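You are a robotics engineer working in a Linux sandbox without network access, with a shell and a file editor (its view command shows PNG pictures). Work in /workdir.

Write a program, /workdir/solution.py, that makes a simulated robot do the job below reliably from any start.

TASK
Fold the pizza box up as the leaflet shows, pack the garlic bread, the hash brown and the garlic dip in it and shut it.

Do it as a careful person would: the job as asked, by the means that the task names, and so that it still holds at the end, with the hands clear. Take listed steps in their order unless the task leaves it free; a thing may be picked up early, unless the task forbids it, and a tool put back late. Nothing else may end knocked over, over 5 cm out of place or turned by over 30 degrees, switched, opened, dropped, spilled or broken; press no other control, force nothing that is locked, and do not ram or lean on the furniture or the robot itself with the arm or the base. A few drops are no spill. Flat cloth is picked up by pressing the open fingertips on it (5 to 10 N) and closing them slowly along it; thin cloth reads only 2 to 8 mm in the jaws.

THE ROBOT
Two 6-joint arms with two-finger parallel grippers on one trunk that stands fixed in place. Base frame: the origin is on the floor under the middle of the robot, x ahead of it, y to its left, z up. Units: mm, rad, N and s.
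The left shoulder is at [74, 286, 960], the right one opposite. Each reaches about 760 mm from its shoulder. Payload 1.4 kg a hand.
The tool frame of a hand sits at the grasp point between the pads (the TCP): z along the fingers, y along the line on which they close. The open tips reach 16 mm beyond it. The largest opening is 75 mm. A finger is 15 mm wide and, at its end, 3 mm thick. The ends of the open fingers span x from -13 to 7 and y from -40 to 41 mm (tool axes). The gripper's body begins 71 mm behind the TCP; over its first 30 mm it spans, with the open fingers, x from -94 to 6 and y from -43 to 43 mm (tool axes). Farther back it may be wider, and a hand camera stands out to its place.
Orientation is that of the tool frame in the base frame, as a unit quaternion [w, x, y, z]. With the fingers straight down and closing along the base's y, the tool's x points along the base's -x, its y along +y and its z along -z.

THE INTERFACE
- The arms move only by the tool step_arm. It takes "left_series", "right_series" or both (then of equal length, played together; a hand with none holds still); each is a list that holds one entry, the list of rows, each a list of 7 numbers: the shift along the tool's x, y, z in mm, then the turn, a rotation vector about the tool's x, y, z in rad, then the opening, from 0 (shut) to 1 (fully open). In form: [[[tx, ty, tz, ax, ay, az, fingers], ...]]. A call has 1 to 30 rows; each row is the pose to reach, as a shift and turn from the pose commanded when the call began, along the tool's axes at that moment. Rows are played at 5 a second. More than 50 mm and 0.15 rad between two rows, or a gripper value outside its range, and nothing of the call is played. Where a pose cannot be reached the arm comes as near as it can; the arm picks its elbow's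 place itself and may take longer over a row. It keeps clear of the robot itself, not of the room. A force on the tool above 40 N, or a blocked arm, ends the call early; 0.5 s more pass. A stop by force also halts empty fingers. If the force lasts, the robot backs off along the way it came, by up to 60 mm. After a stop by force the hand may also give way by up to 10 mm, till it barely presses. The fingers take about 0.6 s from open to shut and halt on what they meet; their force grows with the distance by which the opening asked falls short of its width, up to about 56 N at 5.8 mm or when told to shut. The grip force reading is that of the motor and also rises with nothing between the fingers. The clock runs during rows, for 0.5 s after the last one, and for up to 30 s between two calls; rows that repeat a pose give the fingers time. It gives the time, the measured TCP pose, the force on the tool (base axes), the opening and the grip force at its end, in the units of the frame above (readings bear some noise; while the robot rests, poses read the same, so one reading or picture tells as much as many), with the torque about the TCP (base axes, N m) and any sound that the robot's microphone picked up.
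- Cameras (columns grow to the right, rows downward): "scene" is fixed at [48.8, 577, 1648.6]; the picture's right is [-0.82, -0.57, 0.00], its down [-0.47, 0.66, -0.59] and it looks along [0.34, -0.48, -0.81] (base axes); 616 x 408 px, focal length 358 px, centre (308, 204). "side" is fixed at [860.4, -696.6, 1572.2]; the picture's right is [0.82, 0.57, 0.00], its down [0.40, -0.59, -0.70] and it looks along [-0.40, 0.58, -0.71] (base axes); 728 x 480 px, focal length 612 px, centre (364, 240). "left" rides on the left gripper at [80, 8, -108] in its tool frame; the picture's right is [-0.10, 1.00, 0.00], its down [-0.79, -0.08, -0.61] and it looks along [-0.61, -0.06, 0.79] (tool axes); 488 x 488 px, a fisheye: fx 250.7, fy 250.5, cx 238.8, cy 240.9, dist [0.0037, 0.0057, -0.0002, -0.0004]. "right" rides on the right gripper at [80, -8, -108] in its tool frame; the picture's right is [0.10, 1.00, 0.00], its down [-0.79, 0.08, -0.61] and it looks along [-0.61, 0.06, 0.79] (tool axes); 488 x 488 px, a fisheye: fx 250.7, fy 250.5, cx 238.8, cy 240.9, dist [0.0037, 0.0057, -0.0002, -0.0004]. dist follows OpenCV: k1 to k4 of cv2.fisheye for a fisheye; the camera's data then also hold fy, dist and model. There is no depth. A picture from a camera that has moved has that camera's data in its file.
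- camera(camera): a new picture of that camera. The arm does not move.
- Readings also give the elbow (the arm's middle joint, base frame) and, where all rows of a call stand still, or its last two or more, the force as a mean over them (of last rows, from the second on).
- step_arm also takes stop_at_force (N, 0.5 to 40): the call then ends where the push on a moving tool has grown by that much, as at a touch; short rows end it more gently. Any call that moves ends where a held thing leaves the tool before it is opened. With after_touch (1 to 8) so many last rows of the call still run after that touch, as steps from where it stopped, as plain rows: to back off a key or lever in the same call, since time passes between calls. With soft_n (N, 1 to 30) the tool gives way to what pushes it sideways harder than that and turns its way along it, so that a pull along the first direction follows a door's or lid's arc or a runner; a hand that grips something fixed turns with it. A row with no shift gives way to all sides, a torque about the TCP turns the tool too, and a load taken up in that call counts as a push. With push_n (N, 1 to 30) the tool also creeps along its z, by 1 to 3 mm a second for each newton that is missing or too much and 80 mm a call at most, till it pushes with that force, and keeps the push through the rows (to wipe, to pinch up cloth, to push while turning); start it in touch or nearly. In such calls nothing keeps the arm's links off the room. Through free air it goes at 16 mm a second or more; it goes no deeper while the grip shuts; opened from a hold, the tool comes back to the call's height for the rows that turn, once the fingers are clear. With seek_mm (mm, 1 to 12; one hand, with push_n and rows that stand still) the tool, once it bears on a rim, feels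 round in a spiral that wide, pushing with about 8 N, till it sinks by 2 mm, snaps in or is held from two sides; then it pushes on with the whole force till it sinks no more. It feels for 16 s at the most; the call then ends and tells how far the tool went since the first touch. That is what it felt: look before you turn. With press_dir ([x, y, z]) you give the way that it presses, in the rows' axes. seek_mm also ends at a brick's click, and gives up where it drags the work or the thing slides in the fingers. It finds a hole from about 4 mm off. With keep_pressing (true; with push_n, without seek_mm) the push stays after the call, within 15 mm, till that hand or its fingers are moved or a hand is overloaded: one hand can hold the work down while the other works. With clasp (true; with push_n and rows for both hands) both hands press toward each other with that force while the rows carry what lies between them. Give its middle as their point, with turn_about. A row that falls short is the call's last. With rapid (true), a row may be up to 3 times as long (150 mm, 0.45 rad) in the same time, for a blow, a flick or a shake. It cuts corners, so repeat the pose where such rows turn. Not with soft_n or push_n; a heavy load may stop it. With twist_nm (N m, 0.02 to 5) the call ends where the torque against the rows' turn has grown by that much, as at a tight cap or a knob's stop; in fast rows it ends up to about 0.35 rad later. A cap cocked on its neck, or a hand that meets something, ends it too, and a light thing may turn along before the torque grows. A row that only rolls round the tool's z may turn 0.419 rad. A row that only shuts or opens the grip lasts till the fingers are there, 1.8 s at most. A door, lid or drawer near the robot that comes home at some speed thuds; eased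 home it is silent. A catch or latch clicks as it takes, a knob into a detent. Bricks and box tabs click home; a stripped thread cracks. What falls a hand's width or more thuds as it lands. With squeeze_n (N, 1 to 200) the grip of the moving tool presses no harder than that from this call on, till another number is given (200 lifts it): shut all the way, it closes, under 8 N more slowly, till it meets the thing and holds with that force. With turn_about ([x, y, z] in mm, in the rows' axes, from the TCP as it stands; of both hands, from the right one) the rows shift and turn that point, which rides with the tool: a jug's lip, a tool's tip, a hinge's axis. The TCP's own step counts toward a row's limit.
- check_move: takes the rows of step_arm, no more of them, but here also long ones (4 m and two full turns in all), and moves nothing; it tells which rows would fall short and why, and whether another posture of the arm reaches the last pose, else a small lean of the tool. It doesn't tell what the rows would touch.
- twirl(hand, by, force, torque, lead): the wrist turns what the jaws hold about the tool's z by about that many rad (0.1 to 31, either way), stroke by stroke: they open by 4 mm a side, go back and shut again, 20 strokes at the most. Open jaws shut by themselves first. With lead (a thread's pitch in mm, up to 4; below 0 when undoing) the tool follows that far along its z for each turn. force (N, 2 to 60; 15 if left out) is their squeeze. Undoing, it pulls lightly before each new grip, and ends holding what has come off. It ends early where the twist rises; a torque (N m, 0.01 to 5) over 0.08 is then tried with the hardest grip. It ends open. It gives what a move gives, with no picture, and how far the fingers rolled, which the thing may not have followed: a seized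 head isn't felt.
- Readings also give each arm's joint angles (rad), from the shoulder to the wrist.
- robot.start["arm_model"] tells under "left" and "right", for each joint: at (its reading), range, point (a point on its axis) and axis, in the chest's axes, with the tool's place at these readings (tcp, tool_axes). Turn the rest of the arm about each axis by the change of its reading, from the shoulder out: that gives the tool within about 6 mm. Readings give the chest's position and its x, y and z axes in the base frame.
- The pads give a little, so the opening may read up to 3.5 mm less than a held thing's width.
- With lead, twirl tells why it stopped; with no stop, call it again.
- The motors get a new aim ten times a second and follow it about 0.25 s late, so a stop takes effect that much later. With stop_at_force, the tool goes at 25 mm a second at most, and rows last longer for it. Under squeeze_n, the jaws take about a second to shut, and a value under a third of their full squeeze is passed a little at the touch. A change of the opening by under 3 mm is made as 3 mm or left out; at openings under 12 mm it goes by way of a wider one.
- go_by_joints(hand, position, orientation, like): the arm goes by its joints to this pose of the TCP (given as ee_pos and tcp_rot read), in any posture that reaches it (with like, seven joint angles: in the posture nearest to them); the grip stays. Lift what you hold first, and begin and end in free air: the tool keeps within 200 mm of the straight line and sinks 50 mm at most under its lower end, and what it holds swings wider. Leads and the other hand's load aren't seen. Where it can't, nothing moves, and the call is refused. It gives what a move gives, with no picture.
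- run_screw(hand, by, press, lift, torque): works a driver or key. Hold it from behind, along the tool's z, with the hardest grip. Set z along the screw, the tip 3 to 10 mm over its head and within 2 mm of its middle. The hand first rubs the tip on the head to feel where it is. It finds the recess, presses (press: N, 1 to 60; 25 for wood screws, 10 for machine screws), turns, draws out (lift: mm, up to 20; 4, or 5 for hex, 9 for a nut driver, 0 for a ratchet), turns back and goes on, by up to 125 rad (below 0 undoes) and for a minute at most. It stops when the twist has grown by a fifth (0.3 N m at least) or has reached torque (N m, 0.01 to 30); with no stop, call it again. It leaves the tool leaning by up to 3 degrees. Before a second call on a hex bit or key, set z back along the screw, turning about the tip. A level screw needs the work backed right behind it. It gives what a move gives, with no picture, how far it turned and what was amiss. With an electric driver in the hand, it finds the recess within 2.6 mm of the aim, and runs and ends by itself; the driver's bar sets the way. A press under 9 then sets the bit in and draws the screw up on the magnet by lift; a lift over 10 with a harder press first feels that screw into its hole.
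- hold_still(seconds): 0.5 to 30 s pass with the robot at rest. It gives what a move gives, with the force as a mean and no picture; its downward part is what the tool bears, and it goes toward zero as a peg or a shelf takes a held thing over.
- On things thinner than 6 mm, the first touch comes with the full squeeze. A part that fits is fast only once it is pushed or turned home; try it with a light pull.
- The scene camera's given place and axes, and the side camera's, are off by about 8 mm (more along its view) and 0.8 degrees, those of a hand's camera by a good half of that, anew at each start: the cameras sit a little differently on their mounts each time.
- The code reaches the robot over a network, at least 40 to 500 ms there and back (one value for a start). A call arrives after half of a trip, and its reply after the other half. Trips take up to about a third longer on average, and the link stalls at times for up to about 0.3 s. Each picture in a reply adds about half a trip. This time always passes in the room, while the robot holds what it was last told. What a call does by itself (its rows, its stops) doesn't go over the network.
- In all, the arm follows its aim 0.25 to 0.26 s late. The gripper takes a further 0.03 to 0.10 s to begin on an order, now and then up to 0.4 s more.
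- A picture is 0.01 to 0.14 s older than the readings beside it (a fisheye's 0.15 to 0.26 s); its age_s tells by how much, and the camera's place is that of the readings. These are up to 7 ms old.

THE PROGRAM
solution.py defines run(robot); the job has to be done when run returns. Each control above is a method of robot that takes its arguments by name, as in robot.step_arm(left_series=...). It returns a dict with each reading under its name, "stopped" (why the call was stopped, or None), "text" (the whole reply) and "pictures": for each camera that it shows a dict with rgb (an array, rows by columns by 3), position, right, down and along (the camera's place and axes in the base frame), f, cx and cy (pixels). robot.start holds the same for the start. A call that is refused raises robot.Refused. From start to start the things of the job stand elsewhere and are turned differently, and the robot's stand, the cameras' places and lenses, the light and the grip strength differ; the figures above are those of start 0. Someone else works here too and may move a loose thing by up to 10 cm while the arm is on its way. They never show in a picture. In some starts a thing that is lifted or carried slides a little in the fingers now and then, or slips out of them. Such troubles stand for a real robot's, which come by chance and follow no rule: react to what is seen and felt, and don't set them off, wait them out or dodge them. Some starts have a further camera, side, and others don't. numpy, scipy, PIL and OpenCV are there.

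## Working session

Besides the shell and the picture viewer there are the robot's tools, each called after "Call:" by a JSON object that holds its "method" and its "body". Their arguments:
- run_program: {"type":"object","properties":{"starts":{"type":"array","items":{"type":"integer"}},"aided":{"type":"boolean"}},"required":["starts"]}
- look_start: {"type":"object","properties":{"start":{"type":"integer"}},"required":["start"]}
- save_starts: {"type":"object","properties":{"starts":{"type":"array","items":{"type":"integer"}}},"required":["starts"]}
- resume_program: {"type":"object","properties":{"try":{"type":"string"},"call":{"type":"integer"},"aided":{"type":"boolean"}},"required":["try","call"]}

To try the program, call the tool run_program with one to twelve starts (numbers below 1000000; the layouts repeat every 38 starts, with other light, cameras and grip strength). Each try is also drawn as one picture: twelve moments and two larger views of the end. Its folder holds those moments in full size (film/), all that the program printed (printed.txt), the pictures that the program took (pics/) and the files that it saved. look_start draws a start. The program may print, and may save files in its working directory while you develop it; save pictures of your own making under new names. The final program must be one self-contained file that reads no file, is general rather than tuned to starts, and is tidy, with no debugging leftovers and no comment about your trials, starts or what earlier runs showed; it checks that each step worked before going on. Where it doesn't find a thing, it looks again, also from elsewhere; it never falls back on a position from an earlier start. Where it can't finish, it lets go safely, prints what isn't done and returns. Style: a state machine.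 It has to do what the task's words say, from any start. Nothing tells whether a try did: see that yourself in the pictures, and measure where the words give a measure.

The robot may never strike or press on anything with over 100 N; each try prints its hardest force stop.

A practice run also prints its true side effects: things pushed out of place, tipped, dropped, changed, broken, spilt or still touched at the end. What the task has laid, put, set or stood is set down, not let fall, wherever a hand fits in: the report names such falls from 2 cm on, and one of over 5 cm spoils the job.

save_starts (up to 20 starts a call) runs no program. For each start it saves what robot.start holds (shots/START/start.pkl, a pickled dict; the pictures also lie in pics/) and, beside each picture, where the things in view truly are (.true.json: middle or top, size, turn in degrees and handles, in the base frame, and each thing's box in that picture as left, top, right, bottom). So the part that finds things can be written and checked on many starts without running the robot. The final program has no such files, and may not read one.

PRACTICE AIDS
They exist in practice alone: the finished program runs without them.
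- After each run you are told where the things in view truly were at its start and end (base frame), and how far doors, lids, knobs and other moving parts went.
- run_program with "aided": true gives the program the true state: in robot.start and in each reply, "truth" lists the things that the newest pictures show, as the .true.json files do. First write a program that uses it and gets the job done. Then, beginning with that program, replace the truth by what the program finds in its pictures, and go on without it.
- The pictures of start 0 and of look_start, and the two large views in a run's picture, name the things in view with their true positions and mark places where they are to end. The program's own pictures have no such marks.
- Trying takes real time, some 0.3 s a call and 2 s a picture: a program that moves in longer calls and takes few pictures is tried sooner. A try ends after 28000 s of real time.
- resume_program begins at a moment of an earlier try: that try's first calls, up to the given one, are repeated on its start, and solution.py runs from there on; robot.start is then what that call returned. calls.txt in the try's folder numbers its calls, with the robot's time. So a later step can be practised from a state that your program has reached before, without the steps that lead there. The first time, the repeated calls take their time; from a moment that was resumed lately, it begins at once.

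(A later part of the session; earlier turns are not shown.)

```bash
cd /workdir; cat src/a_geometry.py src/b_box.py src/f_robot.py src/g_space.py src/h_moves.py
```

```text
import math
import re

import cv2
import numpy as np
from scipy.linalg import block_diag
from scipy.ndimage import gaussian_filter, map_coordinates, maximum_filter1d
from scipy.optimize import least_squares
from scipy.spatial import ConvexHull
from scipy.spatial.transform import Rotation

X, Y, Z = np.eye(3)
HANDS = ('left', 'right')


# --------------------------------------------------------------------------
# Geometry (mm; poses are 4 x 4 matrices)
# --------------------------------------------------------------------------

def unit(v):
    v = np.asarray(v, float)
    return v / np.linalg.norm(v, axis=-1, keepdims=True)


def sind(degrees):
    return math.sin(math.radians(degrees))


def cosd(degrees):
    return math.cos(math.radians(degrees))


def rotation(vector):
    return cv2.Rodrigues(np.asarray(vector, float))[0]


def rotation_vector(matrix):
    return Rotation.from_matrix(matrix).as_rotvec()


def turn(axis, degrees):
    return rotation(unit(axis) * math.radians(degrees))


def pose(position=(0, 0, 0), axes=None):
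    result = np.eye(4)
    result[:3, 3] = position
    if axes is not None:
        result[:3, :3] = axes
    return result


def inverse(t):
    return pose(-t[:3, :3].T @ t[:3, 3], t[:3, :3].T)


def apply(t, points):
    return np.asarray(points, float) @ t[:3, :3].T + t[:3, 3]


def about(point, matrix):
    """The pose that turns space by `matrix` round `point`."""
    point = np.asarray(point, float)
    return pose(point - matrix @ point, matrix)


def tool_axes(along, camera_side):
    """Tool axes with the fingers pointing `along` and x (the camera) toward `camera_side`."""
    z = unit(along)
    x = unit(np.asarray(camera_side, float) - z * (z @ camera_side))
    return np.column_stack([x, np.cross(z, x), z])


def blend(a, b, share):
    """The pose that lies `share` of the way from a to b."""
    swing = rotation(rotation_vector(a[:3, :3].T @ b[:3, :3]) * share)
    return pose(a[:3, 3] + share * (b[:3, 3] - a[:3, 3]), a[:3, :3] @ swing)


def gap(a, b):
    """Distance (mm) and angle (rad) between two poses."""
    return (np.linalg.norm(a[:3, 3] - b[:3, 3]),
            np.linalg.norm(rotation_vector(a[:3, :3].T @ b[:3, :3])))


def heading(t):
    return math.degrees(math.atan2(t[1, 0], t[0, 0]))


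# --------------------------------------------------------------------------
# The box.  Its frame has the origin under the middle of the floor, u across
# the blank, v toward the lid and z up.  "-" and "+" name the sign of u.
# --------------------------------------------------------------------------

CARD = 3.0
SIDE_U, SIDE_EDGE_U, EAR_V = 101.5, 149.7, 103.2
FRONT_V, TOP_V, INNER_V, INNER_EDGE_V = -106.5, -154.5, -161.2, -207.0
BACK_V, LID_V, FLAP_V, FLAP_EDGE_V = 106.9, 154.7, 358.2, 398.5
WING_U, WING_EDGE_U = 97.2, 137.5
WALL = SIDE_EDGE_U - SIDE_U
SIGNS = {'-': -1, '+': 1}


class Panel:
    """One stiff piece of the blank: its parent, the crease to it, and its cut edges."""

    def __init__(self, parent, crease, cuts):
        self.parent = parent
        self.cuts = [np.array(cut, float) for cut in cuts]
        corners = np.vstack(self.cuts + ([crease] if crease else [])).astype(np.float32)
        self.hull = cv2.convexHull(corners)[:, 0].astype(float)
        self.middle = self.hull.mean(0)
        along = np.roll(self.hull, -1, 0) - self.hull
        self.normals = unit(np.column_stack([along[:, 1], -along[:, 0]]))
        self.offsets = (self.normals * self.hull).sum(1)
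        self.crease = None
        if crease:
            self.crease = np.array([[*end, CARD / 2] for end in crease])
            self.axis = unit(self.crease[1] - self.crease[0])
            if np.cross(self.axis, np.r_[self.middle, 0] - self.crease[0])[2] < 0:
                self.axis = -self.axis


def mirrored(points, sign):
    return [(sign * u, v) for u, v in points]


def both(points):
    return [mirrored(points, -1), mirrored(points, 1)]


def across(half, v):
    return [(-half, v), (half, v)]


def blank_panels():
    corners = [(SIDE_U, FRONT_V), (SIDE_U, -EAR_V)], [(SIDE_U, EAR_V), (SIDE_U, BACK_V)]
    tab = [(98.5, INNER_V), (96, INNER_EDGE_V), (74, INNER_EDGE_V), (72.5, -210.2),
           (40.5, -210.2), (39, INNER_EDGE_V), (0, INNER_EDGE_V)]
    panels = {
        'floor': Panel(None, None, both(corners[0]) + both(corners[1])),
        'front': Panel('floor', across(SIDE_U, FRONT_V), both([(103, FRONT_V), (103, TOP_V)])),
        'top': Panel('front', across(98.5, TOP_V), both([(98.5, TOP_V), (98.5, INNER_V)])),
        'inner': Panel('top', across(98.5, INNER_V), both(tab)),
        'back': Panel('floor', across(SIDE_U, BACK_V), both([(103, BACK_V), (103, LID_V)])),
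        'lid': Panel('back', across(WING_U, LID_V),
                     both([(WING_U, LID_V), (WING_U, 161)]) + both([(WING_U, 352), (WING_U, FLAP_V)])),
        'flap': Panel('lid', across(93, FLAP_V), both([(93, FLAP_V), (81.5, FLAP_EDGE_V), (0, FLAP_EDGE_V)])),
    }
    wing = [(WING_U, 161), (108, 165), (118, 173), (127, 185), (WING_EDGE_U, 205),
            (WING_EDGE_U, 337), (WING_U, 352)]
    for end, sign in SIGNS.items():
        panels['side' + end] = Panel('floor', mirrored([(SIDE_U, -EAR_V), (SIDE_U, EAR_V)], sign),
                                     [mirrored([(SIDE_EDGE_U, -EAR_V), (SIDE_EDGE_U, EAR_V)], sign)])
        for name, way, tip in (('front ear', -1, 162.7), ('back ear', 1, 158.3)):
            ear = [(105, way * EAR_V), (105, way * tip), (138.5, way * tip),
                   (148, way * (tip - 17)), (148, way * EAR_V)]
            panels[name + end] = Panel('side' + end, mirrored([ear[0], ear[-1]], sign), [mirrored(ear, sign)])
        panels['wing' + end] = Panel('lid', mirrored([wing[0], wing[-1]], sign), [mirrored(wing, sign)])
    return panels


PANELS = blank_panels()
SLOTS = both([(38, -97.8), (75, -97.8), (75, -102.2), (38, -102.2), (38, -97.8)])


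def panel_poses(folds):
    """For each panel, the pose that takes its flat place to its folded place."""
    poses = {}
    for name, panel in PANELS.items():
        if panel.parent is None:
            poses[name] = np.eye(4)
        else:
            poses[name] = poses[panel.parent] @ about(panel.crease[0], turn(panel.axis, folds.get(name, 0)))
    return poses


def first_hits(poses, eye, targets):
    """Where the lines from the eye to the targets meet each panel (0 eye, 1 target, inf never)."""
    hits = np.full((len(PANELS), len(targets)), np.inf)
    for row, (name, panel) in enumerate(PANELS.items()):
        back = inverse(poses[name])
        start = apply(back, eye)
        way = apply(back, targets) - start
        with np.errstate(divide='ignore', invalid='ignore'):
            for face in (0, CARD):
                share = (face - start[2]) / way[:, 2]
                spot = start[:2] + share[:, None] * way[:, :2]
                inside = (share > 0) & (spot @ panel.normals.T <= panel.offsets).all(1)
                hits[row] = np.where(inside, np.minimum(share, hits[row]), hits[row])
    return hits


def line_marks(spacing=7.0):
    """Points along all cut edges and creases: panel, is-crease, place, direction, outward normal."""
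    marks = []

    def add(name, a, b, is_crease, inside, outward=1):
        length = np.linalg.norm(b - a)
        along = (b - a) / length
        normal = np.array([along[1], -along[0]])
        normal *= outward * np.sign(normal @ (a - inside))
        count = int((length - 3) / spacing + 0.4)
        for k in range(count):
            place = a + along * (1.5 + (length - 3) * (k + 0.5) / count)
            marks.append((list(PANELS).index(name), is_crease, [*place, CARD / 2], [*along, 0], [*normal, 0]))

    for name, panel in PANELS.items():
        for cut in panel.cuts:
            for a, b in zip(cut, cut[1:]):
                add(name, a, b, False, panel.middle)
        if panel.crease is not None:
            add(name, panel.crease[0, :2], panel.crease[1, :2], True, panel.middle)
    return [np.array(column) for column in zip(*marks)]


MARK_PANEL, MARK_CREASE, MARK_PLACE, MARK_ALONG, MARK_OUT = line_marks()


# --------------------------------------------------------------------------
# Moving and looking
# --------------------------------------------------------------------------

class Failed(Exception):
    """A step did not work."""


def at_tip(point, axes, tip=TIP):
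    """The tool pose with these axes whose fingertip is at the point."""
    return pose(np.asarray(point, float) - axes @ tip, axes)


class Stop:
    """A true tool pose on a hand's way.

    The joints are soft, so the command leads by as much as makes the point `tip` exert the force `push`.
    The way there takes `rows` rows or more, of `pace` mm at most; it is straight, or a `swing` of the joints.
    """

    def __init__(self, tool, opening=None, push=(0, 0, 0), tip=TIP, rows=1, pace=46, swing=False):
        self.tool, self.opening, self.push, self.tip = tool, opening, np.asarray(push, float), tip
        self.rows, self.pace, self.swing = rows, pace, swing


def read_pose(reply, hand):
    w, x, y, z = reply[hand + '_tcp_rot']
    return pose(reply[hand + '_ee_pos'], Rotation.from_quat([x, y, z, w]).as_matrix())


class Body:
    """The robot, moved in true places by way of the belief."""

    def __init__(self, robot):
        self.robot, self.reply = robot, robot.start
        start = robot.start
        self.chains = {hand: Chain(start['arm_model'][hand], np.array(start['chest position'])) for hand in HANDS}
        self.belief = Belief(self.chains)
        self.commands = {hand: read_pose(start, hand) for hand in HANDS}
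        self.openings = {hand: start[hand + '_gripper_width'] for hand in HANDS}
        self.mounts = {hand: inverse(self.commands[hand]) @ Picture(start['pictures'][hand]).eye for hand in HANDS}

    def angles(self, hand):
        return np.array(self.reply[hand + '_joint angles'])[JOINTS]

    def width(self, hand):
        return self.reply[hand + '_gripper_width']

    def load(self, hand):
        return np.r_[self.reply[hand + '_force'], self.reply[hand + '_moment']]

    def tool(self, hand):
        return self.belief.truly(hand, self.angles(hand), self.load(hand)) @ read_pose(self.reply, hand)

    def tips(self, hand):
        """The two fingertips in the tool's frame."""
        return TIP + np.outer([-1, 1], Y) * finger_offset(self.width(hand))

    def touched(self, hand, heights):
        """Takes over that a fingertip rests on something; `heights` tells what lies under each."""
        above = apply(self.tool(hand), self.tips(hand))[:, 2] - heights
        k = above.argmin()
        if abs(above[k]) > 5:
            raise Failed(f'the {hand} hand does not rest where it should')
        self.belief.touched(hand, self.angles(hand), self.load(hand),
                            apply(read_pose(self.reply, hand), self.tips(hand)[k]), heights[k])
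        return above

    def play(self, hand, commands, openings, gripping=True, **options):
        """Sends commanded poses, one a row.  Unless `gripping`, it is no fault if the jaws lose touch."""
        done = 0
        while done < len(commands):
            part = slice(done, done + 30)
            steps = [inverse(self.commands[hand]) @ command for command in commands[part]]
            rows = [[*step[:3, 3].tolist(), *rotation_vector(step[:3, :3]).tolist(), float(np.clip(width / OPEN, 0, 1))]
                    for step, width in zip(steps, openings[part])]
            self.reply = self.robot.step_arm(**{hand + '_series': [rows]}, **options)
            self.commands[hand], self.openings[hand] = commands[part][-1], openings[part][-1]
            short = [line for line in self.reply['text'].split('\n') if 'out of reach' in line or 'would meet' in line]
            stopped = self.reply['stopped'] or ''
            if stopped or short:
                self.commands[hand] = read_pose(self.reply, hand)
                if short or gripping or 'held thing left' not in stopped:
                    raise Failed(f'the {hand} arm stopped: {stopped or short[0]}')
                done += int(re.search(r'row (\d+)', stopped).group(1))
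                commands = commands[:done] + [blend(self.commands[hand], commands[done - 1], k) for k in (0.5, 1)] + commands[done:]
                openings = openings[:done] + openings[done - 1:done] * 2 + openings[done:]
            else:
                done += len(rows)

    def trace(self, hand, stops, **options):
        """Goes from one Stop to the next."""
        chain, commands, openings = self.chains[hand], [self.commands[hand]], [self.openings[hand]]
        for stop in stops:
            load = np.r_[stop.push, np.cross(stop.tool[:3, :3] @ stop.tip, stop.push) / 1000]
            start, goal = commands[-1], self.belief.order(hand, stop.tool, load)
            way = chain.sweep(start, goal) if stop.swing else lambda share: blend(start, goal, share)
            fine = [way(share) for share in np.linspace(0, 1, 7)]
            longest = (np.array([gap(a, b) for a, b in zip(fine, fine[1:])]) / [stop.pace, 0.14]).max()
            count = max(stop.rows, math.ceil(6 * longest))
            commands += [way((k + 1) / count) for k in range(count)]
            openings += [openings[-1] if stop.opening is None else stop.opening] * count
        self.play(hand, commands[1:], openings[1:], **options)

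    def picture(self, camera):
        picture = Picture(self.robot.camera(camera=camera)['pictures'][camera])
        if camera in HANDS:
            picture.angles = self.angles(camera)
        return picture

    def cover_hand(self, hand, picture):
        back = inverse(remounted(self.mounts[hand], self.belief.part(hand)))
        picture.hide([apply(back, hull) for hull in hand_hulls(self.width(hand))[:6]])


# --------------------------------------------------------------------------
# Room for the hands.  Whatever stands above the table is a cloud of points.
# --------------------------------------------------------------------------

def lattice(xs, ys, zs):
    return np.stack(np.meshgrid(xs, ys, zs), -1).reshape(-1, 3).astype(float)


def post(x, y, radius, low, high):
    return np.array([(x + radius * cosd(a), y + radius * sind(a), z)
                     for a in range(0, 360, 30) for z in np.arange(low, high + 1, 20)])


TRUNK = np.vstack([lattice([172], np.arange(-425, 426, 12), [790, 825, 862]),
                   lattice(np.arange(60, 172, 20), np.arange(-425, 426, 25), [862]),
                   post(60, 300, 70, 860, 1000), post(60, -300, 70, 860, 1000)])


def panel_points(panel, spacing):
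    ring = np.vstack([np.linspace(a, b, 1 + math.ceil(np.linalg.norm(b - a) / 5))[:-1]
                      for a, b in zip(panel.hull, np.roll(panel.hull, -1, 0))])
    low, high = panel.hull.min(0), panel.hull.max(0)
    inner = lattice(np.arange(low[0], high[0], spacing), np.arange(low[1], high[1], spacing), [0])[:, :2]
    inner = inner[(inner @ panel.normals.T < panel.offsets - 2).all(1)]
    return np.c_[np.vstack([ring, inner]), np.full(len(ring) + len(inner), CARD / 2)]


PANEL_POINTS = {name: panel_points(panel, 14) for name, panel in PANELS.items()}


def box_cloud(box, folds, without=()):
    poses = panel_poses(folds)
    cloud = np.vstack([apply(box @ poses[name], PANEL_POINTS[name]) for name in PANELS if name not in without])
    return cloud[cloud[:, 2] > TABLE + CARD]


WRIST_HULL = post(-44, 0, 46, -285, -165)
FINGER_PLANES = [ConvexHull(hull).equations for hull in hand_hulls(0)[2:4]]
BODY_PLANES = [ConvexHull(hull).equations for hull in hand_hulls(0)[4:] + [WRIST_HULL]]
BODY_CORNERS = np.vstack(hand_hulls(0)[4:] + [WRIST_HULL])


def clearance(tool, width, cloud):
    """How far (mm, up to 40) a hand stays from the cloud, and its body from the table."""
    points = apply(inverse(tool), cloud)
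    points = points[(np.abs(points - [0, 0, -135]) < [140, 105, 190]).all(1)]
    room = min(40.0, apply(tool, BODY_CORNERS)[:, 2].min() - TABLE - CARD)
    if len(points):
        folded = np.c_[points[:, 0], np.abs(points[:, 1]) - finger_offset(width), points[:, 2]]
        for planes, spots in [(p, folded) for p in FINGER_PLANES] + [(p, points) for p in BODY_PLANES]:
            room = min(room, (spots @ planes[:, :3].T + planes[:, 3]).max(1).min())
    return room


# --------------------------------------------------------------------------
# Ways of bending a crease with one hand
# --------------------------------------------------------------------------

KEEPS, KEEPS_HELD, SETTING_TIME = 0.5, 0.59, 4.0        # the share of a bend that stays, and after so many s
JAW = 1 / (2 * finger_offset(1.0))                      # the opening read, for each mm between the pads
WIDEST = OPEN / JAW
FULL_PRESS = 27.0                                       # N; well under the force at which the arm stops


class Jaws:
    """A hand set across a crease: one fingertip, the anchor, stands on the flat card inside of it."""

    def __init__(self, box, name, along, flip):
        panel = PANELS[name]
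        self.axis = box[:3, :3] @ panel.axis
        self.out = np.cross(Z, self.axis)
        self.axes = tool_axes(-Z, flip * self.axis)
        self.inner = -np.sign(self.axes[:, 1] @ self.out)
        self.corner = apply(box, panel.crease.mean(0)) + along * self.axis + CARD / 2 * Z

    def stop(self, roll, inset, between, lift=0.0, press=0.0, shove=0.0, **more):
        """Rolled inward round the anchor by `roll` degrees, with `between` mm from pad to pad."""
        tip = TIP + self.inner * between / 2 * Y
        return Stop(at_tip(self.corner - inset * self.out + lift * Z, turn(self.axis, roll) @ self.axes, tip),
                    push=-press * Z - shove * self.out, tip=tip, **more)


class Stroke:
    """The anchor holds the card down, the other pad takes the panel's free edge, and the hand rolls.

    All hangs on friction, so the press is kept right step by step, and the squeeze is eased as the hand
    leans.  A steep panel slides up the pad and ends pinched by its faces.
    """

    def __init__(self, body, hand, jaws, length, angle):
        self.body, self.hand, self.jaws, self.angle = body, hand, jaws, angle
        span = length * cosd(angle) + CARD / 2 * sind(angle)
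        self.inset = self.farthest = min(25.0, WIDEST - 6 - span)
        self.between = self.inset + span - 1
        self.flat = angle < 4.5
        self.order, self.press, self.shove = -3.5 if self.flat else -1.5 if angle < 12 else 0.0, 17.0, 0.0
        self.wanted = FULL_PRESS if angle < 18 else 22.0
        self.roll = 0.0

    def stop(self, **more):
        return self.jaws.stop(self.order, self.inset, self.between, 0, self.press, self.shove, **more)

    def anchor_inset(self):
        anchor = apply(self.body.tool(self.hand), self.body.tips(self.hand)[int(self.jaws.inner > 0)])
        return (self.jaws.corner - anchor) @ self.jaws.out

    def go(self, stops, **options):
        """Moves, then feels how far the hand has rolled, where the anchor is, and how hard it presses."""
        body, hand = self.body, self.hand
        body.trace(hand, stops, **options)
        self.roll = math.degrees(math.asin(body.tool(hand)[:3, 2] @ self.jaws.out))
        self.between = body.width(hand) / JAW
        self.inset = np.clip(self.anchor_inset(), 0, self.farthest)
        self.press += 0.7 * np.clip(self.wanted - body.load(hand)[2], -12, 7)

    def gripping(self):
        return self.body.reply[self.hand + '_gripper_force'] > 2 and self.body.width(self.hand) > 1

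    def take(self):
        """The pad is laid to the edge while the fingertips still slide; then the anchor is pressed down."""
        stop, order, inset, between = self.jaws.stop, self.order, self.inset, self.between
        wide = between + 7
        self.go([stop(order, inset, wide, 9, opening=wide * JAW), stop(order, inset, wide, 5),
                 stop(order, inset, wide, 0, 2, rows=2), stop(order, inset, between, 0, 2, opening=between * JAW, rows=2),
                 self.stop(rows=3)], squeeze_n=self.squeeze())
        self.go([self.stop(rows=2), self.stop(opening=0, rows=2)])

    def squeeze(self):
        if self.flat and self.roll < 18:
            return 18
        if self.angle < 18:
            return np.interp(self.roll, [8, 16, 24], [14, 10, 7])
        return np.interp(self.roll, [8, 20], [10, 7])

    def roll_to(self, last):
        """Returns whether the edge is still held."""
        while self.gripping() and self.roll < last - 3 and self.order < last + 12:
            if self.roll > 0 and self.angle < 18:
                shoved = self.body.load(self.hand)[:3] @ self.jaws.out
                self.shove += np.clip(0.7 * (np.interp(self.roll, [15, 25], [7, 3]) - shoved), -3, 3)
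            step = 5 if self.flat and self.roll < 18 else 8 if self.roll < 20 and self.angle < 18 else 15
            self.order += min(step, last - self.roll)
            self.go([self.stop()], squeeze_n=self.squeeze())
        return self.gripping()

    def pinch(self, last):
        """Returns whether the panel has come to lie between the pads."""
        self.order, self.inset, self.between = 0.0, 2, CARD
        self.go([self.stop(rows=9)], squeeze_n=32)
        if not 1 < self.between < 8:
            return False
        self.order, self.wanted, self.press = last + 3, 12, self.press - 10
        self.go([self.stop()])
        self.order += np.clip(last - self.roll, -8, 8)
        return True

    def hold(self):
        self.go([self.stop(rows=2), self.stop(rows=round(5 * SETTING_TIME) - 5)])

    def release(self):
        stop, roll, inset = self.jaws.stop, self.roll, self.anchor_inset()
        wide = min(WIDEST, self.between + 45)
        self.body.trace(self.hand, [stop(roll, inset, wide, 2, 4, opening=wide * JAW, rows=2),
                                    stop(0.7 * roll, inset + 5, WIDEST, 9, opening=OPEN),
                                    stop(0, inset + 15, WIDEST, 12), stop(0, inset + 15, WIDEST, 72)])


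def pinch_tool(box, folds, name, spot, inward, flip):
    """The tool pose with the fingertips on both faces of a panel, at its flat `spot`, pointing `inward`."""
    inward = unit([*inward, 0])
    flat = at_tip([*spot, CARD / 2], tool_axes(inward, flip * np.cross(Z, inward)))
    return box @ panel_poses(folds)[name] @ flat


def backed(tool, distance):
    return tool @ pose([0, 0, -distance])


def raised(tool, height):
    return pose([0, 0, height]) @ tool
```

```bash
cd /workdir; cat dev/rig.py dev/x_common.py dev/lib.py dev/mk dev/fake2.py; echo ------; cat dev/e30.py dev/e32.py; echo -----; cat dev/lidreach.py; echo ----; cat dev/e28.py
```

```text
# ---------------- dev rig ----------------
import pickle,os,time
np.set_printoptions(suppress=True,precision=1,linewidth=200)
TN={'left side':'side-','right side':'side+','left front ear':'front ear-','right front ear':'front ear+','left back ear':'back ear-','right back ear':'back ear+','front wall':'front','wall top':'top','inner wall':'inner','back wall':'back','lid':'lid','lid flap':'flap','left lid wing':'wing-','right lid wing':'wing+'}
class Spy:
    """wraps the robot: logs calls, keeps the truth"""
    def __init__(s,robot):
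        s.r=robot; s.start=robot.start; s.Refused=robot.Refused; s.log=[]; s.truth={}; s.note(robot.start); s.n=0; s.body=None; s.snaps={}; s.marks={}
    def snap(s):
        d={k:v for k,v in vars(s.body).items() if k not in('robot','belief','chains','reply')}
        return pickle.dumps(dict(body=d,belief={k:v for k,v in vars(s.body.belief).items() if k!='chains'},reply={k:v for k,v in s.body.reply.items() if k not in('pictures','truth')},truth=s.truth,model=s.model))
    def mark(s,name): s.snaps[s.n]=s.snap(); s.marks[name]=s.n; print(f'== {name} @{s.n} t={s.body.reply["t"]:.0f}')
    def note(s,r):
        for t in r.get('truth') or []: s.truth[t['name']]=t
    def __getattr__(s,name):
        def call(**kw):
            r=getattr(s.r,name)(**kw); s.note(r); s.n+=1
            e=dict(n=s.n,name=name,kw=kw,reply={k:v for k,v in r.items() if k not in('pictures','truth')},true=dict(s.truth))
            if s.body is not None and name=='camera':
                b=s.body; e.update(state=b.belief.state.copy(),cov=b.belief.covariance.astype(np.float32),folds=dict(b.belief.folds),last={k:v for k,v in b.reply.items() if k not in('pictures','truth')})
            if s.body is not None: e['cmd']=dict(s.body.commands)
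            for l in r['text'].split('\n'):
                if any(w in l for w in('click','thud','crack','heard')): print('SOUND',l[:100])
            s.log.append(e); return r
        return call
    def folds(s): return {v:s.truth['pizza box '+k]['now'] for k,v in TN.items() if 'pizza box '+k in s.truth}
    def show(s,*names):
        t=s.truth.get('pizza box',{}); return ' '.join(f'{k}={v:.0f}' for k,v in s.folds().items() if (k in names if names else abs(v)>=1))+" box %.0f %.0f %.0f %s"%(*t.get('centre',[0,0])[:2],t.get('yaw',0),t.get('tilt') or '')
    def save(s): s.snaps[s.n]=s.snap(); pickle.dump(dict(log=s.log,snaps=s.snaps,marks=s.marks,model=s.model),open('log.pkl','wb'))
def dev_look(b,h,loose={},say=True):
    p=b.picture(h); b.cover_hand(h,p); F=b.belief.fit(h,p,p.angles,loose)
    if F.share>0.4: b.belief.accept(F)
    if say or F.share<=0.4: print(' look',h,F.count,'%.2f %.1f'%(F.share,F.surprise),F.change[:3],{k:round(F.folds[k]) for k in loose})
    return F
def dev_calibrate(b,spy,hands=HANDS):
    t=spy.truth['pizza box']; b.belief.reset('box',[*t['centre'][:2],t['yaw']],np.diag([9,9,1.])); B=b.belief.box()
    park={'left':pose([250,480,960],tool_axes(-Z,-X)),'right':pose([250,-480,960],tool_axes(-Z,-X))}
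    b.park=park
    for h in hands:
        foot=b.chains[h].points[0]
        for k,(p,roll,tilt,lean) in enumerate((((30,0,130),0,15,0),((0,-60,110),70,10,15),((0,60,110),-70,10,-15),((90,0,90),0,30,0))):
            p=apply(B,p); out=unit((p-foot)*[1,1,0]); R=tool_axes(turn(np.cross(out,Z),tilt)@turn(out,lean)@-Z,turn(Z,roll)@-out)
            if b.chains[h].slack([at_tip(p,R)])[0]<0.02: print('skip',h,k); continue
            b.trace(h,[Stop(at_tip(p,R),swing=True),Stop(at_tip(p,R))])
            if k==0:
                r=fit_mount(b.picture(h),b.mounts[h]); b.belief.reset(h,*r)
            dev_look(b,h,say=False)
    print('box',b.belief.part('box'),spy.show())
def run(robot):
    spy=Spy(robot)
    if 'RESUME' in globals():
        import base64,zlib
        d=pickle.loads(zlib.decompress(base64.b64decode(RESUME[1]))); spy.n=RESUME[0]; spy.truth={**d['truth'],**spy.truth}; spy.model=d['model']
        b=Body.__new__(Body); vars(b).update(d['body']); b.robot=spy; b.reply=d['reply']
        b.chains={h:Chain(spy.model[h],np.array([0,0,960.])) for h in HANDS}; b.belief=Belief(b.chains); vars(b.belief).update(d['belief'])
    else: b=Body(spy); spy.model=robot.start['arm_model']
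    spy.body=b
    try: experiment(b,spy)
    except Failed as e: print('FAILED',e)
    finally: spy.save()
def cloud(b,without=()):
    T=b.robot.truth; P=[apply(pose(T[n]['centre'],turn(Z,T[n]['yaw'])),lattice(*[np.linspace(-a/2,a/2,6) for a in T[n]['size']])) for n in('garlic bread','hash brown','garlic dip') if n in T]
    return np.vstack([TRUNK,box_cloud(b.belief.box(),b.belief.folds,without)]+P)
def travel(b,h,goal,opening=OPEN,without=()):
    now=b.tool(h); C=cloud(b,without); ch=b.chains[h]; need=min(12,clearance(now,b.width(h),C)-2,clearance(goal,opening,C)-2)
    def over(T,top,out): return pose(out*unit((T[:3,3]-ch.points[0])*[1,1,0])+max(0,top-T[2,3])*Z)@T
    ways=[[]]
    for top in np.arange(min(now[2,3],goal[2,3])+30,1120,30):
        ways+=[[over(now,top,o1),over(goal,top,o2)] for o1,o2 in((0,0),(0,50),(50,0),(50,50),(0,-50),(-50,0),(-50,50),(50,-50),(100,100),(-50,-50))]
    for vias in ways:
        if vias and ch.slack(np.array(vias)).min()<0.05: continue
        P=[now,*vias,goal]; W=[b.width(h)]+[opening]*2
        if all(clearance(way(k),w,C)>need for way,w in ((ch.sweep(p,q),w) for p,q,w in zip(P,P[1:],W)) for k in np.linspace(0.06,.94,10)): break
    else: raise Failed('no way')
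    b.trace(h,[Stop(p,None if k==0 and vias else opening,swing=True) for k,p in enumerate(P[1:])]+[Stop(goal)])
def rate(b,h,tools,widths,C):
    s=b.chains[h].slack(np.array([b.belief.order(h,t) for t in tools])).min()
    return min(s*100,min(clearance(t,w,C) for t,w in zip(tools,np.broadcast_to(widths,len(tools)))))
def sync(b,spy,h='left'):
    b.belief.folds.update(spy.folds()); t=spy.truth['pizza box']; b.belief.reset('box',[*t['centre'][:2],t['yaw']],np.diag([9,9,1.])); F=dev_look(b,h,say=False)
    t=spy.truth['pizza box']; e=b.belief.part('box')-[*t['centre'][:2],t['yaw']]
    if abs(e).max()>3: print('(boxerr',e,')',end='')
    if abs(e).max()>5: b.belief.reset('box',[*t['centre'][:2],t['yaw']],np.diag([1,1,.2]))
import glob,json,pickle,sys,time
for f in sorted(glob.glob('/workdir/src/*.py')): exec(compile(open(f).read(),f,'exec'))
np.set_printoptions(suppress=True,precision=1,linewidth=200)
def load(f):
    d=json.load(open(f[:-3]+'json')); d['rgb']=cv2.imread(f)[...,::-1]; return Picture(d)
def overlay(pic,eye,folds,s=2,gain=1.0,extra=None):
    I=cv2.resize((255*(pic.rgb[...,::-1]/255)**(1/gain)).astype(np.uint8),None,fx=s,fy=s,interpolation=cv2.INTER_CUBIC)
    L=Lines(pic,eye,folds)
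    for p,k in zip(L.pixels,L.kinds): cv2.circle(I,tuple(int(v) for v in ((p+.5)*s-.5)*8),8,[(0,0,255),(0,255,0),(255,0,0)][k],-1,cv2.LINE_AA,3)
    for c in cv2.findContours(cv2.resize(pic.usable,None,fx=s,fy=s),cv2.RETR_LIST,cv2.CHAIN_APPROX_NONE)[0]: cv2.polylines(I,[c],True,(0,255,255),1)
    return I
def grid(ims,cols):
    w=max(i.shape[1] for i in ims);h=max(i.shape[0] for i in ims); M=np.zeros((h*((len(ims)+cols-1)//cols),w*cols,3),np.uint8)
    for k,i in enumerate(ims): M[(k//cols)*h:(k//cols)*h+i.shape[0],(k%cols)*w:(k%cols)*w+i.shape[1]]=i
    return M
def topview(pic,eye,u0,v0,w,h,s,z=3):
    u,v=np.meshgrid(np.arange(int(w*s))/s+u0,np.arange(int(h*s))/s+v0)
    q=pic.project(apply(inverse(eye),np.stack([u,v,0*u+z],-1))).astype(np.float32)
    return cv2.remap(pic.rgb[...,::-1].copy(),q[...,0],q[...,1],cv2.INTER_CUBIC),pic.sees(q)
exec(open('/workdir/dev/rig.py').read())
def true_box(truth):
    """box pose averaged over the flat panels' centres"""
    t={x['name']:x for x in truth}; b=t['pizza box']
    return pose([*b['centre'][:2],740],turn(Z,b['yaw']))
#!/bin/bash
# dev/mk exp.py [run mark]
cat /workdir/src/*.py /workdir/dev/rig.py /workdir/dev/x_common.py /workdir/dev/x_new.py "$1" > /workdir/solution.py
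if [ -n "$2" ]; then python3 - "$2" "$3" >> /workdir/solution.py <<'P'
import sys,pickle,base64,zlib,glob
D=pickle.load(open(glob.glob(f'/workdir/runs/{sys.argv[1]}*/log.pkl')[0],'rb')); n=int(sys.argv[2])
print('RESUME=',(n,base64.b64encode(zlib.compress(D['snaps'][n]))))
P
fi
"""dry run of a resumed experiment"""
import pickle,sys,json,glob,numpy as np,base64,zlib
src=open('/workdir/dev/fake.py').read().split("import os; os.chdir")[0]; exec(src)
d=pickle.loads(zlib.decompress(base64.b64decode(RESUME[1])))
fk=Fake(0); fk.r=dict(d['reply']); fk.r['truth']=list(d['truth'].values()); fk.start=dict(fk.r); fk.r['pictures']=pickle.load(open('/workdir/shots/0/start.pkl','rb'))['pictures']
fk.ch={h:Chain(d['model'][h],np.array([0,0,960.])) for h in HANDS}
for h in HANDS:
    T=d['body']['commands'][h]; q=Rotation.from_matrix(T[:3,:3]).as_quat(); fk.r.update({h+'_ee_pos':T[:3,3],h+'_tcp_rot':[q[3],*q[:3]]})
for a in sys.argv[1:]:
    k,v=a.split('='); T={t['name']:t for t in fk.r['truth']}
    if k=='box': v=[float(x) for x in v.split(',')]; T['pizza box']['centre'][:2]=v[:2]; T['pizza box']['yaw']=v[2]
    else: T['pizza box '+{v_:k_ for k_,v_ in TN.items()}[k.replace('_',' ')]]['now']=float(v)
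import os; os.chdir('/tmp'); g['run'](fk)
------
def experiment(b,spy,h='right',u=-15):
    P=b.tool('left'); B=b.belief.box(); F=spy.folds(); f0=F['front']; t0=F['top']+F['inner']; say=lambda n:print(' '+n,spy.show('front','top','inner','side+','front ear+'),'w%.1f'%b.width(h),b.load(h)[:3])
    first=lambda f:roller(b.belief.box(),f,u,50,f0,t0,0,28,58,0).tool
    s,(f,)=best(b,h,[(1,),(-1,)],lambda f:[(backed(first(f),40),58),(first(f),58),(roller(B,f,u,0,90,90,90,33,10,0).tool,10),(raised(roller(B,f,u,0,90,90,90,33,10,0).tool,50),40)],['front','top','inner','front ear+','front ear-']); print('roll',f,'%.0f'%s)
    travel(b,h,backed(first(f),40),58); sync(b,spy,h); B=b.belief.box(); R=lambda *a,**k:roller(B,f,u,*a,**k)
    b.trace(h,[Stop(first(f),pace=25)]+[R(50-10*k,f0+(90-f0)*k,t0+(88-t0)*k**2,0,28+5*k,58-5*k,1+3*k) for k in np.linspace(0,1,9)[1:]]+[R(40,90,88,0,33,53,4)],gripping=False,squeeze_n=200); b.picture(h); say('up')
    b.trace(h,[R(l,90,90,a,s,w,p) for l,a,s,w,p in((34,8,33,48,8),(28,17,34,44,11),(22,27,35,40,11),(16,37,37,37,10),(10,47,39,33,9),(5,57,41,29,8),(0,65,43,25,7),(0,65,43,25,7))],gripping=False); b.picture(h); say('down'); spy.mark('down')
    T=R(0,90,90,90,41,9.4,0).tool
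    b.trace(h,[Stop(T,16),Stop(T,0,rows=5)],gripping=False); b.picture(h); say('shut'); spy.mark('shut')
    b.trace(h,[Stop(T,24,rows=2)],gripping=False); b.picture(h); say('open')
    W=pose(25*B[:3,1])@T; b.trace(h,[Stop(W,OPEN,rows=2),Stop(raised(W,55))],gripping=False); sync(b,spy,h); say('->')
def experiment(b,spy,h='right',u=-15):
    def say(n): F=spy.folds(); print(' '+n,'%.1f %.1f %.1f'%(F['front'],F['top'],F['inner']),'w%.1f g%.0f'%(b.width(h),b.reply[h+'_gripper_force']),b.load(h)[:3],'z%.1f'%(apply(b.tool(h),TIP)[2]-TABLE))
    C=b.commands[h]; say('0'); B=b.belief.box()
    b.play(h,[C]*3+[raised(C,-k) for k in (2,4,6,6)],[0]*7,gripping=False,squeeze_n=7); b.picture(h); say('slid')
    b.play(h,[raised(C,-4)]*2+[raised(C,25),raised(C,60)],[24]*4,gripping=False,squeeze_n=7); b.picture(h); say('open')
    tool=lambda f:at_tip(apply(b.belief.box(),[0,-101,53]),tool_axes(-Z,f*B[:3,1]))
    T=tool(-1); travel(b,h,raised(T,30),OPEN)
    for p in (3,12,22):
        b.trace(h,[Stop(T,push=-p*Z,rows=3,pace=15)]); say('p%d'%p)
    b.trace(h,[Stop(raised(T,40))]); sync(b,spy,h); say('->')
-----
exec(open('/workdir/dev/reach.py').read())
import itertools
TRAY={'side+':90,'side-':90,'front':90,'top':90,'inner':90,'front ear+':90,'front ear-':90,'back ear+':85,'back ear-':85}
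LEAF=lattice([575,600],np.arange(-100,520,15),np.arange(760,1006,20)); OBS=np.vstack([TRUNK,LEAF]); TC=box_cloud(level(0,0,0),TRAY); I=np.eye(4)
LV=((90,260),(90,310),(65,320),(45,335),(20,335)); BE=(10,30,54,70,90)
def wing_tool(B,name,back,a,lam,v,flip,r=27):
    sg=SIGNS[name[-1]]; return pinch_tool(B,{'back':back,name:a},name,(sg*(WING_U+r),v),(-sg*sind(lam),-cosd(lam)),flip)
def flap_tool(B,back,a,lam,u,flip,r=27): return pinch_tool(B,{'back':back,'flap':a},'flap',(u,FLAP_V+r),(cosd(lam),-sind(lam)),flip)
def show(h,keys,R,y,ws=range(-90,46,15),xs=(320,370,420,470)):
    R=np.array(R)
    for w in ws:
        row=[]
        for x in xs:
            T=level(x,y,w)@R; s=CH[h].slack(T.reshape(-1,4,4)).reshape(len(R),-1).min(1)*100; bst=(0,None)
            for i in np.argsort(-s)[:12]:
                if s[i]<=max(3,bst[0]): break
                c=min(s[i],min(clearance(t,5,OBS) for t in T[i]))
                if c>bst[0]: bst=(c,keys[i])
            row.append('%2.0f %-20s'%(bst[0],str(bst[1]).replace(' ','')[1:-1]) if bst[1] else ' '*23)
        if any(r.strip() for r in row): print('%4d'%w,*row)
def scan(name,h,a0,a1,y=190,**k):
    keys=[];R=[]
    for (lam,v),f,b0,b1 in itertools.product(LV,(1,-1),BE,BE):
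        if lam<80 and f*SIGNS[name[-1]]==1 and a1>120: continue
        keys.append((lam,v,f,b0,b1)); R.append([backed(wing_tool(I,name,b0,a0,lam,v,f),35)]+[wing_tool(I,name,b0+(b1-b0)*k,a0+(a1-a0)*k,lam,v,f) for k in np.linspace(0,1,7)])
    print(name,h,a0,a1,'y',y); show(h,keys,R,y,**k)
def scanf(h,a0,a1,y=190,wings=0,**k):
    keys=[];R=[]
    for (lam,u),f in itertools.product(((90,0),(90,-50),(90,50),(65,-30),(115,30),(65,40),(115,-40),(45,-60),(135,60),(20,-70),(160,70)),(1,-1)):
        c=clearance(flap_tool(level(0,0,0),54,a1,lam,u,f),3,box_cloud(level(0,0,0),{**TRAY,'back':54,'flap':a1,'wing+':wings,'wing-':wings},['flap']+list(TRAY)+['floor']))
        if c<1: continue
        for b0,b1 in itertools.product(BE,BE):
            T=[backed(flap_tool(I,b0,a0,lam,u,f),35)]+[flap_tool(I,b0+(b1-b0)*k,a0+(a1-a0)*k,lam,u,f) for k in np.linspace(0,1,7)]
            if min(clearance(level(0,0,0)@t,3,TC) for t in T[-2:])>5: keys.append((lam,u,f,b0,b1)); R.append(T)
    print('flap',h,a0,a1,'y',y,'wings',wings,len(R)); show(h,keys,R,y,**k)
----
def experiment(b,spy):
    dev_calibrate(b,spy,['left']); spy.mark('cal')
    do_drag(b,spy,'left',(400,330,0)); spy.mark('drag')
    for e in '-+': lift_ear(b,spy,'left',e)
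    for e in '-+': start_side(b,spy,'left',e)
    fold_side(b,spy,'left','+')
    fold_side(b,spy,'left','-')
    for e in('front ear+','front ear-','back ear+','back ear-'): ear(b,spy,e,150 if 'front' in e else 140)
    spy.mark('ears')
    park(b,'left'); calibrate_right(b,spy); park(b,'right'); spy.mark('calr')
    do_carry(b,spy,"left","side-",0,(385,245,-8))
    do_front_up(b,spy); park(b,'right'); spy.mark('front')
    do_hook(b,spy); spy.mark('hook')
    do_carry(b,spy,"left","side-",0,(380,162,-5)); spy.mark("carry")
    do_roll(b,spy); spy.mark('roll')
```

```bash
cd /workdir; cat src/d_arm.py src/e_belief.py
```

```text
# --------------------------------------------------------------------------
# The arms
# --------------------------------------------------------------------------

JOINTS = [0, 1, 3, 4, 5, 6]
OPEN = 75.0
TIP = np.array([2.0, 0, 16.0])
MOTOR_STIFFNESS = np.array([230, 330, 450, 12, 12, 11.0])        # N m a rad, seen in the readings
GEAR_GIVE = np.radians([0.04, 0.04, 0.02, 0.53, 0.7, 0.5])        # rad a N m, not seen in them


class Chain:
    """An arm's six joints: a swivel, three pitch joints, and two that cross in the wrist."""

    def __init__(self, model, chest):
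        self.home = np.array(model['at'])[JOINTS]
        self.limits = np.array(model['range'])[JOINTS]
        self.points = np.array(model['point'])[JOINTS] + chest
        self.axes = unit(np.array(model['axis'])[JOINTS])
        self.tool = pose(np.array(model['tcp']) + chest,
                         Rotation.from_matrix(np.array(model['tool_axes']).T).as_matrix())
        wrist = self.points[5] + self.axes[5] * (self.axes[5] @ (self.points[4] - self.points[5]))
        self.wrist = apply(inverse(self.tool), wrist)
        self.shoulder = np.linalg.norm((self.points[1] - self.points[0])[:2]), self.points[1, 2]
        self.links = np.linalg.norm(np.diff([*self.points[1:4], wrist], axis=0), axis=1)
        angles = self.shape(self.tool[None])[0][0]
        self.signs = np.sign([self.shape(self.forward(self.home + 0.05 * e)[None])[0][0][k] - angles[k]
                              for k, e in enumerate(np.eye(6))])
        self.zero = self.home - self.signs * angles

    def unfold(self, angles):
        """The tool's pose, and each joint's point and axis."""
        link, points, axes = np.eye(4), [], []
        for point, axis, change in zip(self.points, self.axes, angles - self.home):
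            points.append(apply(link, point))
            axes.append(link[:3, :3] @ axis)
            link = link @ about(point, rotation(axis * change))
        return link @ self.tool, np.array(points), np.array(axes)

    def forward(self, angles):
        return self.unfold(angles)[0]

    def shape(self, tools):
        """For many tool poses: the joints' plain angles, and shoulder, elbow, neck and wrist."""
        wrist = tools[:, :3, :3] @ self.wrist + tools[:, :3, 3]
        foot = self.points[0] * [1, 1, 0]
        out = unit((wrist - foot) * [1, 1, 0])
        side = np.cross(Z, out)
        along, camera = tools[:, :3, 2], tools[:, :3, 0]
        pitch = np.arctan2((along * out).sum(1), -along[:, 2])
        yaw = np.arcsin((along * side).sum(1).clip(-1, 1))
        ahead = np.cos(pitch)[:, None] * out + np.sin(pitch)[:, None] * Z
        roll = np.arctan2((np.cross(ahead, along) * camera).sum(1), -(ahead * camera).sum(1))
        neck = wrist + self.links[2] * np.cross(ahead, side)
        shoulder = foot + self.shoulder[0] * out + self.shoulder[1] * Z
        reach, rise = ((neck - shoulder) * out).sum(1), neck[:, 2] - shoulder[:, 2]
        upper, fore = self.links[:2]
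        bend = np.arccos(((reach ** 2 + rise ** 2 - upper ** 2 - fore ** 2) / (2 * upper * fore)).clip(-1, 1))
        lift = np.arctan2(rise, reach) + np.arctan2(fore * np.sin(bend), upper + fore * np.cos(bend))
        elbow = shoulder + upper * (np.cos(lift)[:, None] * out + np.sin(lift)[:, None] * Z)
        angles = np.column_stack([np.arctan2(out[:, 1], out[:, 0]), lift, bend, pitch - lift + bend, yaw, roll])
        return angles, np.stack([shoulder, elbow, neck, wrist], 1)

    def solve(self, tools):
        """The joint angles for many tool poses."""
        return self.zero + self.signs * self.shape(np.asarray(tools))[0]

    def sweep(self, start, goal):
        """The tool's pose at each share of a way on which all joints turn evenly."""
        a, b = self.solve([start, goal])
        return lambda share: self.forward(a + share * (b - a))

    def slack(self, tools):
        """How far (rad) the joints stay from their limits and the elbow from being straight."""
        angles = self.solve(tools)
        return np.minimum(angles - self.limits[:, 0] - [0, 0, 0.3, 0, 0.3, 0],
                          self.limits[:, 1] - angles - [0, 0, 0.22, 0, 0.3, 0]).min(1)

    def torques(self, angles, load):
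        """On each joint (N m): from the arm's weight, and from a load (force, moment round the TCP)."""
        tool, points, axes = self.unfold(angles)
        middles = [(points[1] + points[2]) / 2, (points[2] + points[3]) / 2, (points[3] + points[4]) / 2,
                   points[5], apply(tool, [-42, 0, -95])]
        weights = np.triu(np.ones((6, 5)), -1) * [12.8, 9.8, 4.4, 3.9, 6.9]
        levers = (weights[..., None] * (np.array(middles)[None] - points[:, None])).sum(1)
        return ((np.cross(levers, -Z) * axes).sum(1) / 1000,
                ((np.cross(tool[:3, 3] - points, load[:3]) / 1000 + load[3:]) * axes).sum(1))


FINGER_PROFILE = [(16, -8, 2.0), (0, -23, 4.6), (-11, -30, 6.5), (-30, -46, 14.5), (-50, -80, 23), (-66, -92, 25)]


def finger_offset(width):
    return 0.515 * width


def hand_hulls(width):
    """Convex pieces of a hand in its tool frame: two fingers, the rail, the motor, the camera's rod."""
    hulls = []
    for sign in (-1, 1):
        finger = np.array([(x, sign * (finger_offset(width) + y), z) for z, back, thick in FINGER_PROFILE
                           for x in (6.0, back) for y in (0, thick)])
        hulls += [finger[:12], finger[8:]]
    for xs, ys, zs in (((-94, 8), (-46, 46), (-92, -62)), ((-76, -12), (-32, 32), (-165, -92)),
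                       ((-12, 98), (-18, 18), (-124, -92))):
        hulls.append(np.array([(x, y, z) for x in xs for y in ys for z in zs], float))
    return hulls


def finger_outline():
    """Points on the open fingers' outline as their camera sees it: place, direction, outside, weight."""
    marks = []
    edges = [((6, 1.76, 16), (6, 6.5, -11), Y, 8, 1), ((6, 6.5, -11), (6, 22.6, -50), Y, 10, 1),
             ((6, 0, 16), (6, 1.76, 16), Z, 1, 4),
             ((-10.1, 0, 16), (-23.2, 0, 0), -Y, 6, 1), ((-23.2, 0, 0), (-42.2, 0, -30), -Y, 8, 1)]
    for flip in ([1, -1, 1], [1, 1, 1]):
        for a, b, outside, count, weight in edges:
            a, b = (np.array([a, b]) + finger_offset(OPEN) * Y) * flip
            marks += [(a + (b - a) * (k + 1) / (count + 1), unit(b - a), outside * flip, weight)
                      for k in range(count)]
    return [np.array(column) for column in zip(*marks)]


def remounted(mount, change):
    return mount @ pose(change[:3], rotation(np.radians(change[3:])))


def fit_mount(picture, mount):
    """How a hand's camera sits off its given place, from the open fingers: change, covariance, or None."""
    places, along, outside, weights = finger_outline()
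    spread = np.array([5, 5, 5, 0.3, 0.3, 0.3])

    def pixels(change, points=places):
        return picture.project(apply(inverse(remounted(mount, change)), points))

    change = np.zeros(6)
    normals = unit(pixels(change, places + along) - pixels(change))[:, ::-1] * [1, -1]
    normals *= np.sign((normals * (pixels(change, places + outside) - pixels(change))).sum(1))[:, None]
    rise = np.dstack(np.gradient(gaussian_filter(picture.light, 1.0))[::-1])
    tries = np.mgrid[-15:16, -15:16, -18:19:3].reshape(3, -1).T
    spots = np.rint(picture.project(apply(inverse(mount), places) - tries[:, None])).astype(int)
    change[:3] = tries[((rise[spots[..., 1], spots[..., 0]] * normals).sum(2).clip(0, 0.15) @ weights).argmax()]
    grey = gaussian_filter(picture.rgb.mean(2), 0.6)
    for reach in (3, 2, 1.5):
        shifts = np.arange(-reach - 1, reach + 1.01, 0.25)
        values = picture.read(grey, pixels(change)[:, None] + shifts[:, None] * normals[:, None])
        steps = values[:, 8:] - values[:, :-8]
        peaks = np.maximum(steps - 0.6 * steps.max(1, keepdims=True), 0) + 1e-9
        found = pixels(change) + (peaks @ shifts[4:-4] / peaks.sum(1))[:, None] * normals
        trust = np.sqrt(weights) * (steps.max(1) > 8) / 0.4
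        fit = least_squares(lambda x: np.r_[((pixels(x) - found) * normals).sum(1) * trust, x / spread],
                            change, loss='soft_l1')
        change = fit.x
    if np.mean((np.abs(fit.fun[:-6]) < 2) & (trust > 0)) < 0.75:
        return None
    return change, np.linalg.inv(fit.jac.T @ fit.jac) + np.diag([0.4, 0.1, 1.0, 0, 0, 0])


# --------------------------------------------------------------------------
# What is known: the box's place and folds, and the errors of arms and cameras
# --------------------------------------------------------------------------

TABLE = 740.0
NO_LOAD = np.zeros(6)


class Belief:
    """A Kalman filter.  The table's top is the reference; all else is measured against the box on it."""

    ARM = [8, 8, 8, 1, 1, 1.5, 1, 1, 2.5, 2.5, 2.5]        # the foot's shift and tilt, the joints' offsets
    MOUNT = [5, 5, 5, 0.3, 0.3, 0.3]
    FIXED = [10, 10, 14, 0.8, 0.8, 0.8]
    SPREADS = {'box': [0, 0, 0], 'left arm': ARM, 'right arm': ARM, 'left': MOUNT, 'right': MOUNT,
               'scene': FIXED, 'side': FIXED}
    NOISE = np.diag(np.square([0.6, 0.6, 0.6, 0.12, 0.12, 0.12]))

    def __init__(self, chains):
        self.chains = chains
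        ends = np.cumsum([len(spread) for spread in self.SPREADS.values()])
        self.parts = {name: slice(end - len(spread), end) for (name, spread), end in zip(self.SPREADS.items(), ends)}
        self.state = np.zeros(ends[-1])
        self.covariance = np.diag(np.concatenate(list(self.SPREADS.values())) ** 2)
        self.folds = dict.fromkeys(list(PANELS)[1:], 0.0)

    def part(self, name, state=None):
        return (self.state if state is None else state)[self.parts[name]]

    def reset(self, name, values, covariance):
        part = self.parts[name]
        self.state[part] = values
        self.covariance[part, :] = self.covariance[:, part] = 0
        self.covariance[part, part] = covariance

    def loosen(self, name, spread):
        part = self.parts[name]
        self.covariance[part, part] += np.diag(np.square(spread, dtype=float))

    def box(self, state=None):
        x, y, yaw = self.part('box', state)
        return pose([x, y, TABLE], turn(Z, yaw))

    def foot(self, hand, state=None):
        errors = self.part(hand + ' arm', state)
        return shifted(np.eye(4), np.r_[errors[:5], 0], self.chains[hand].points[0])

    def joint_errors(self, hand, angles, load, state=None):
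        sag = GEAR_GIVE * sum(self.chains[hand].torques(angles, load))
        return np.radians(self.part(hand + ' arm', state)[5:]) + sag

    def truly(self, hand, angles, load=NO_LOAD, state=None):
        """The pose that takes what is read at these joint angles to where it truly is."""
        chain = self.chains[hand]
        bent = chain.forward(angles + self.joint_errors(hand, angles, load, state))
        return self.foot(hand, state) @ bent @ inverse(chain.forward(angles))

    def order(self, hand, tool, push=NO_LOAD):
        """The pose to command, so that the tool is truly at `tool` while it exerts the load `push`."""
        chain = self.chains[hand]
        angles = chain.solve([inverse(self.foot(hand)) @ tool])[0]
        give = chain.torques(angles, push)[1] / MOTOR_STIFFNESS
        return chain.forward(angles - self.joint_errors(hand, angles, -push) + give)

    def eye(self, camera, picture, angles=None, state=None):
        """Where the camera was, in the box's frame."""
        eye = remounted(picture.eye, self.part(camera, state))
        if camera in HANDS:
            eye = self.truly(camera, angles, state=state) @ eye
        return inverse(self.box(state)) @ eye

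    def slopes(self, measure, names):
        slopes = np.zeros((len(measure(self.state)), len(self.state)))
        for name in names:
            for k in range(self.parts[name].start, self.parts[name].stop):
                slopes[:, k] = (measure(self.state + 0.01 * np.eye(len(self.state))[k]) - measure(self.state)) / 0.01
        return slopes

    def fit(self, camera, picture, angles, loose, panels=None):
        """Fits the box to a picture; `accept` then takes the result over."""
        eye = self.eye(camera, picture, angles)
        slopes = self.slopes(lambda state: shift_between(eye, self.eye(camera, picture, angles, state), eye[:3, 3]),
                             ['box', camera] + [camera + ' arm'] * (camera in HANDS))
        spread = slopes @ self.covariance @ slopes.T + self.NOISE
        picture.card_warmth = card_warmth(picture, eye, self.folds)
        fit = Fit(picture, eye, spread, self.folds, loose, panels)
        fit.gain = self.covariance @ slopes.T @ np.linalg.inv(spread)
        fit.learnt = spread - fit.covariance[:6, :6]
        fit.surprise = math.sqrt(fit.change[:6] @ np.linalg.solve(spread, fit.change[:6]))
        return fit

    def accept(self, fit):
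        self.state += fit.gain @ fit.change[:6]
        self.covariance -= fit.gain @ fit.learnt @ fit.gain.T
        self.covariance = (self.covariance + self.covariance.T) / 2
        self.folds = fit.folds

    def touched(self, hand, angles, load, place, height):
        """Takes over that the point of the hand that is read to be at `place` is truly at this height."""
        def measure(state):
            return apply(self.truly(hand, angles, load, state), place)[2:]
        self.loosen(hand + ' arm', [0, 0, 0.4] + [0] * 8)
        slopes = self.slopes(measure, [hand + ' arm'])
        gain = self.covariance @ slopes.T / (slopes @ self.covariance @ slopes.T + 0.2 ** 2)
        self.state += gain @ (height - measure(self.state))
        self.covariance -= gain @ slopes @ self.covariance
```

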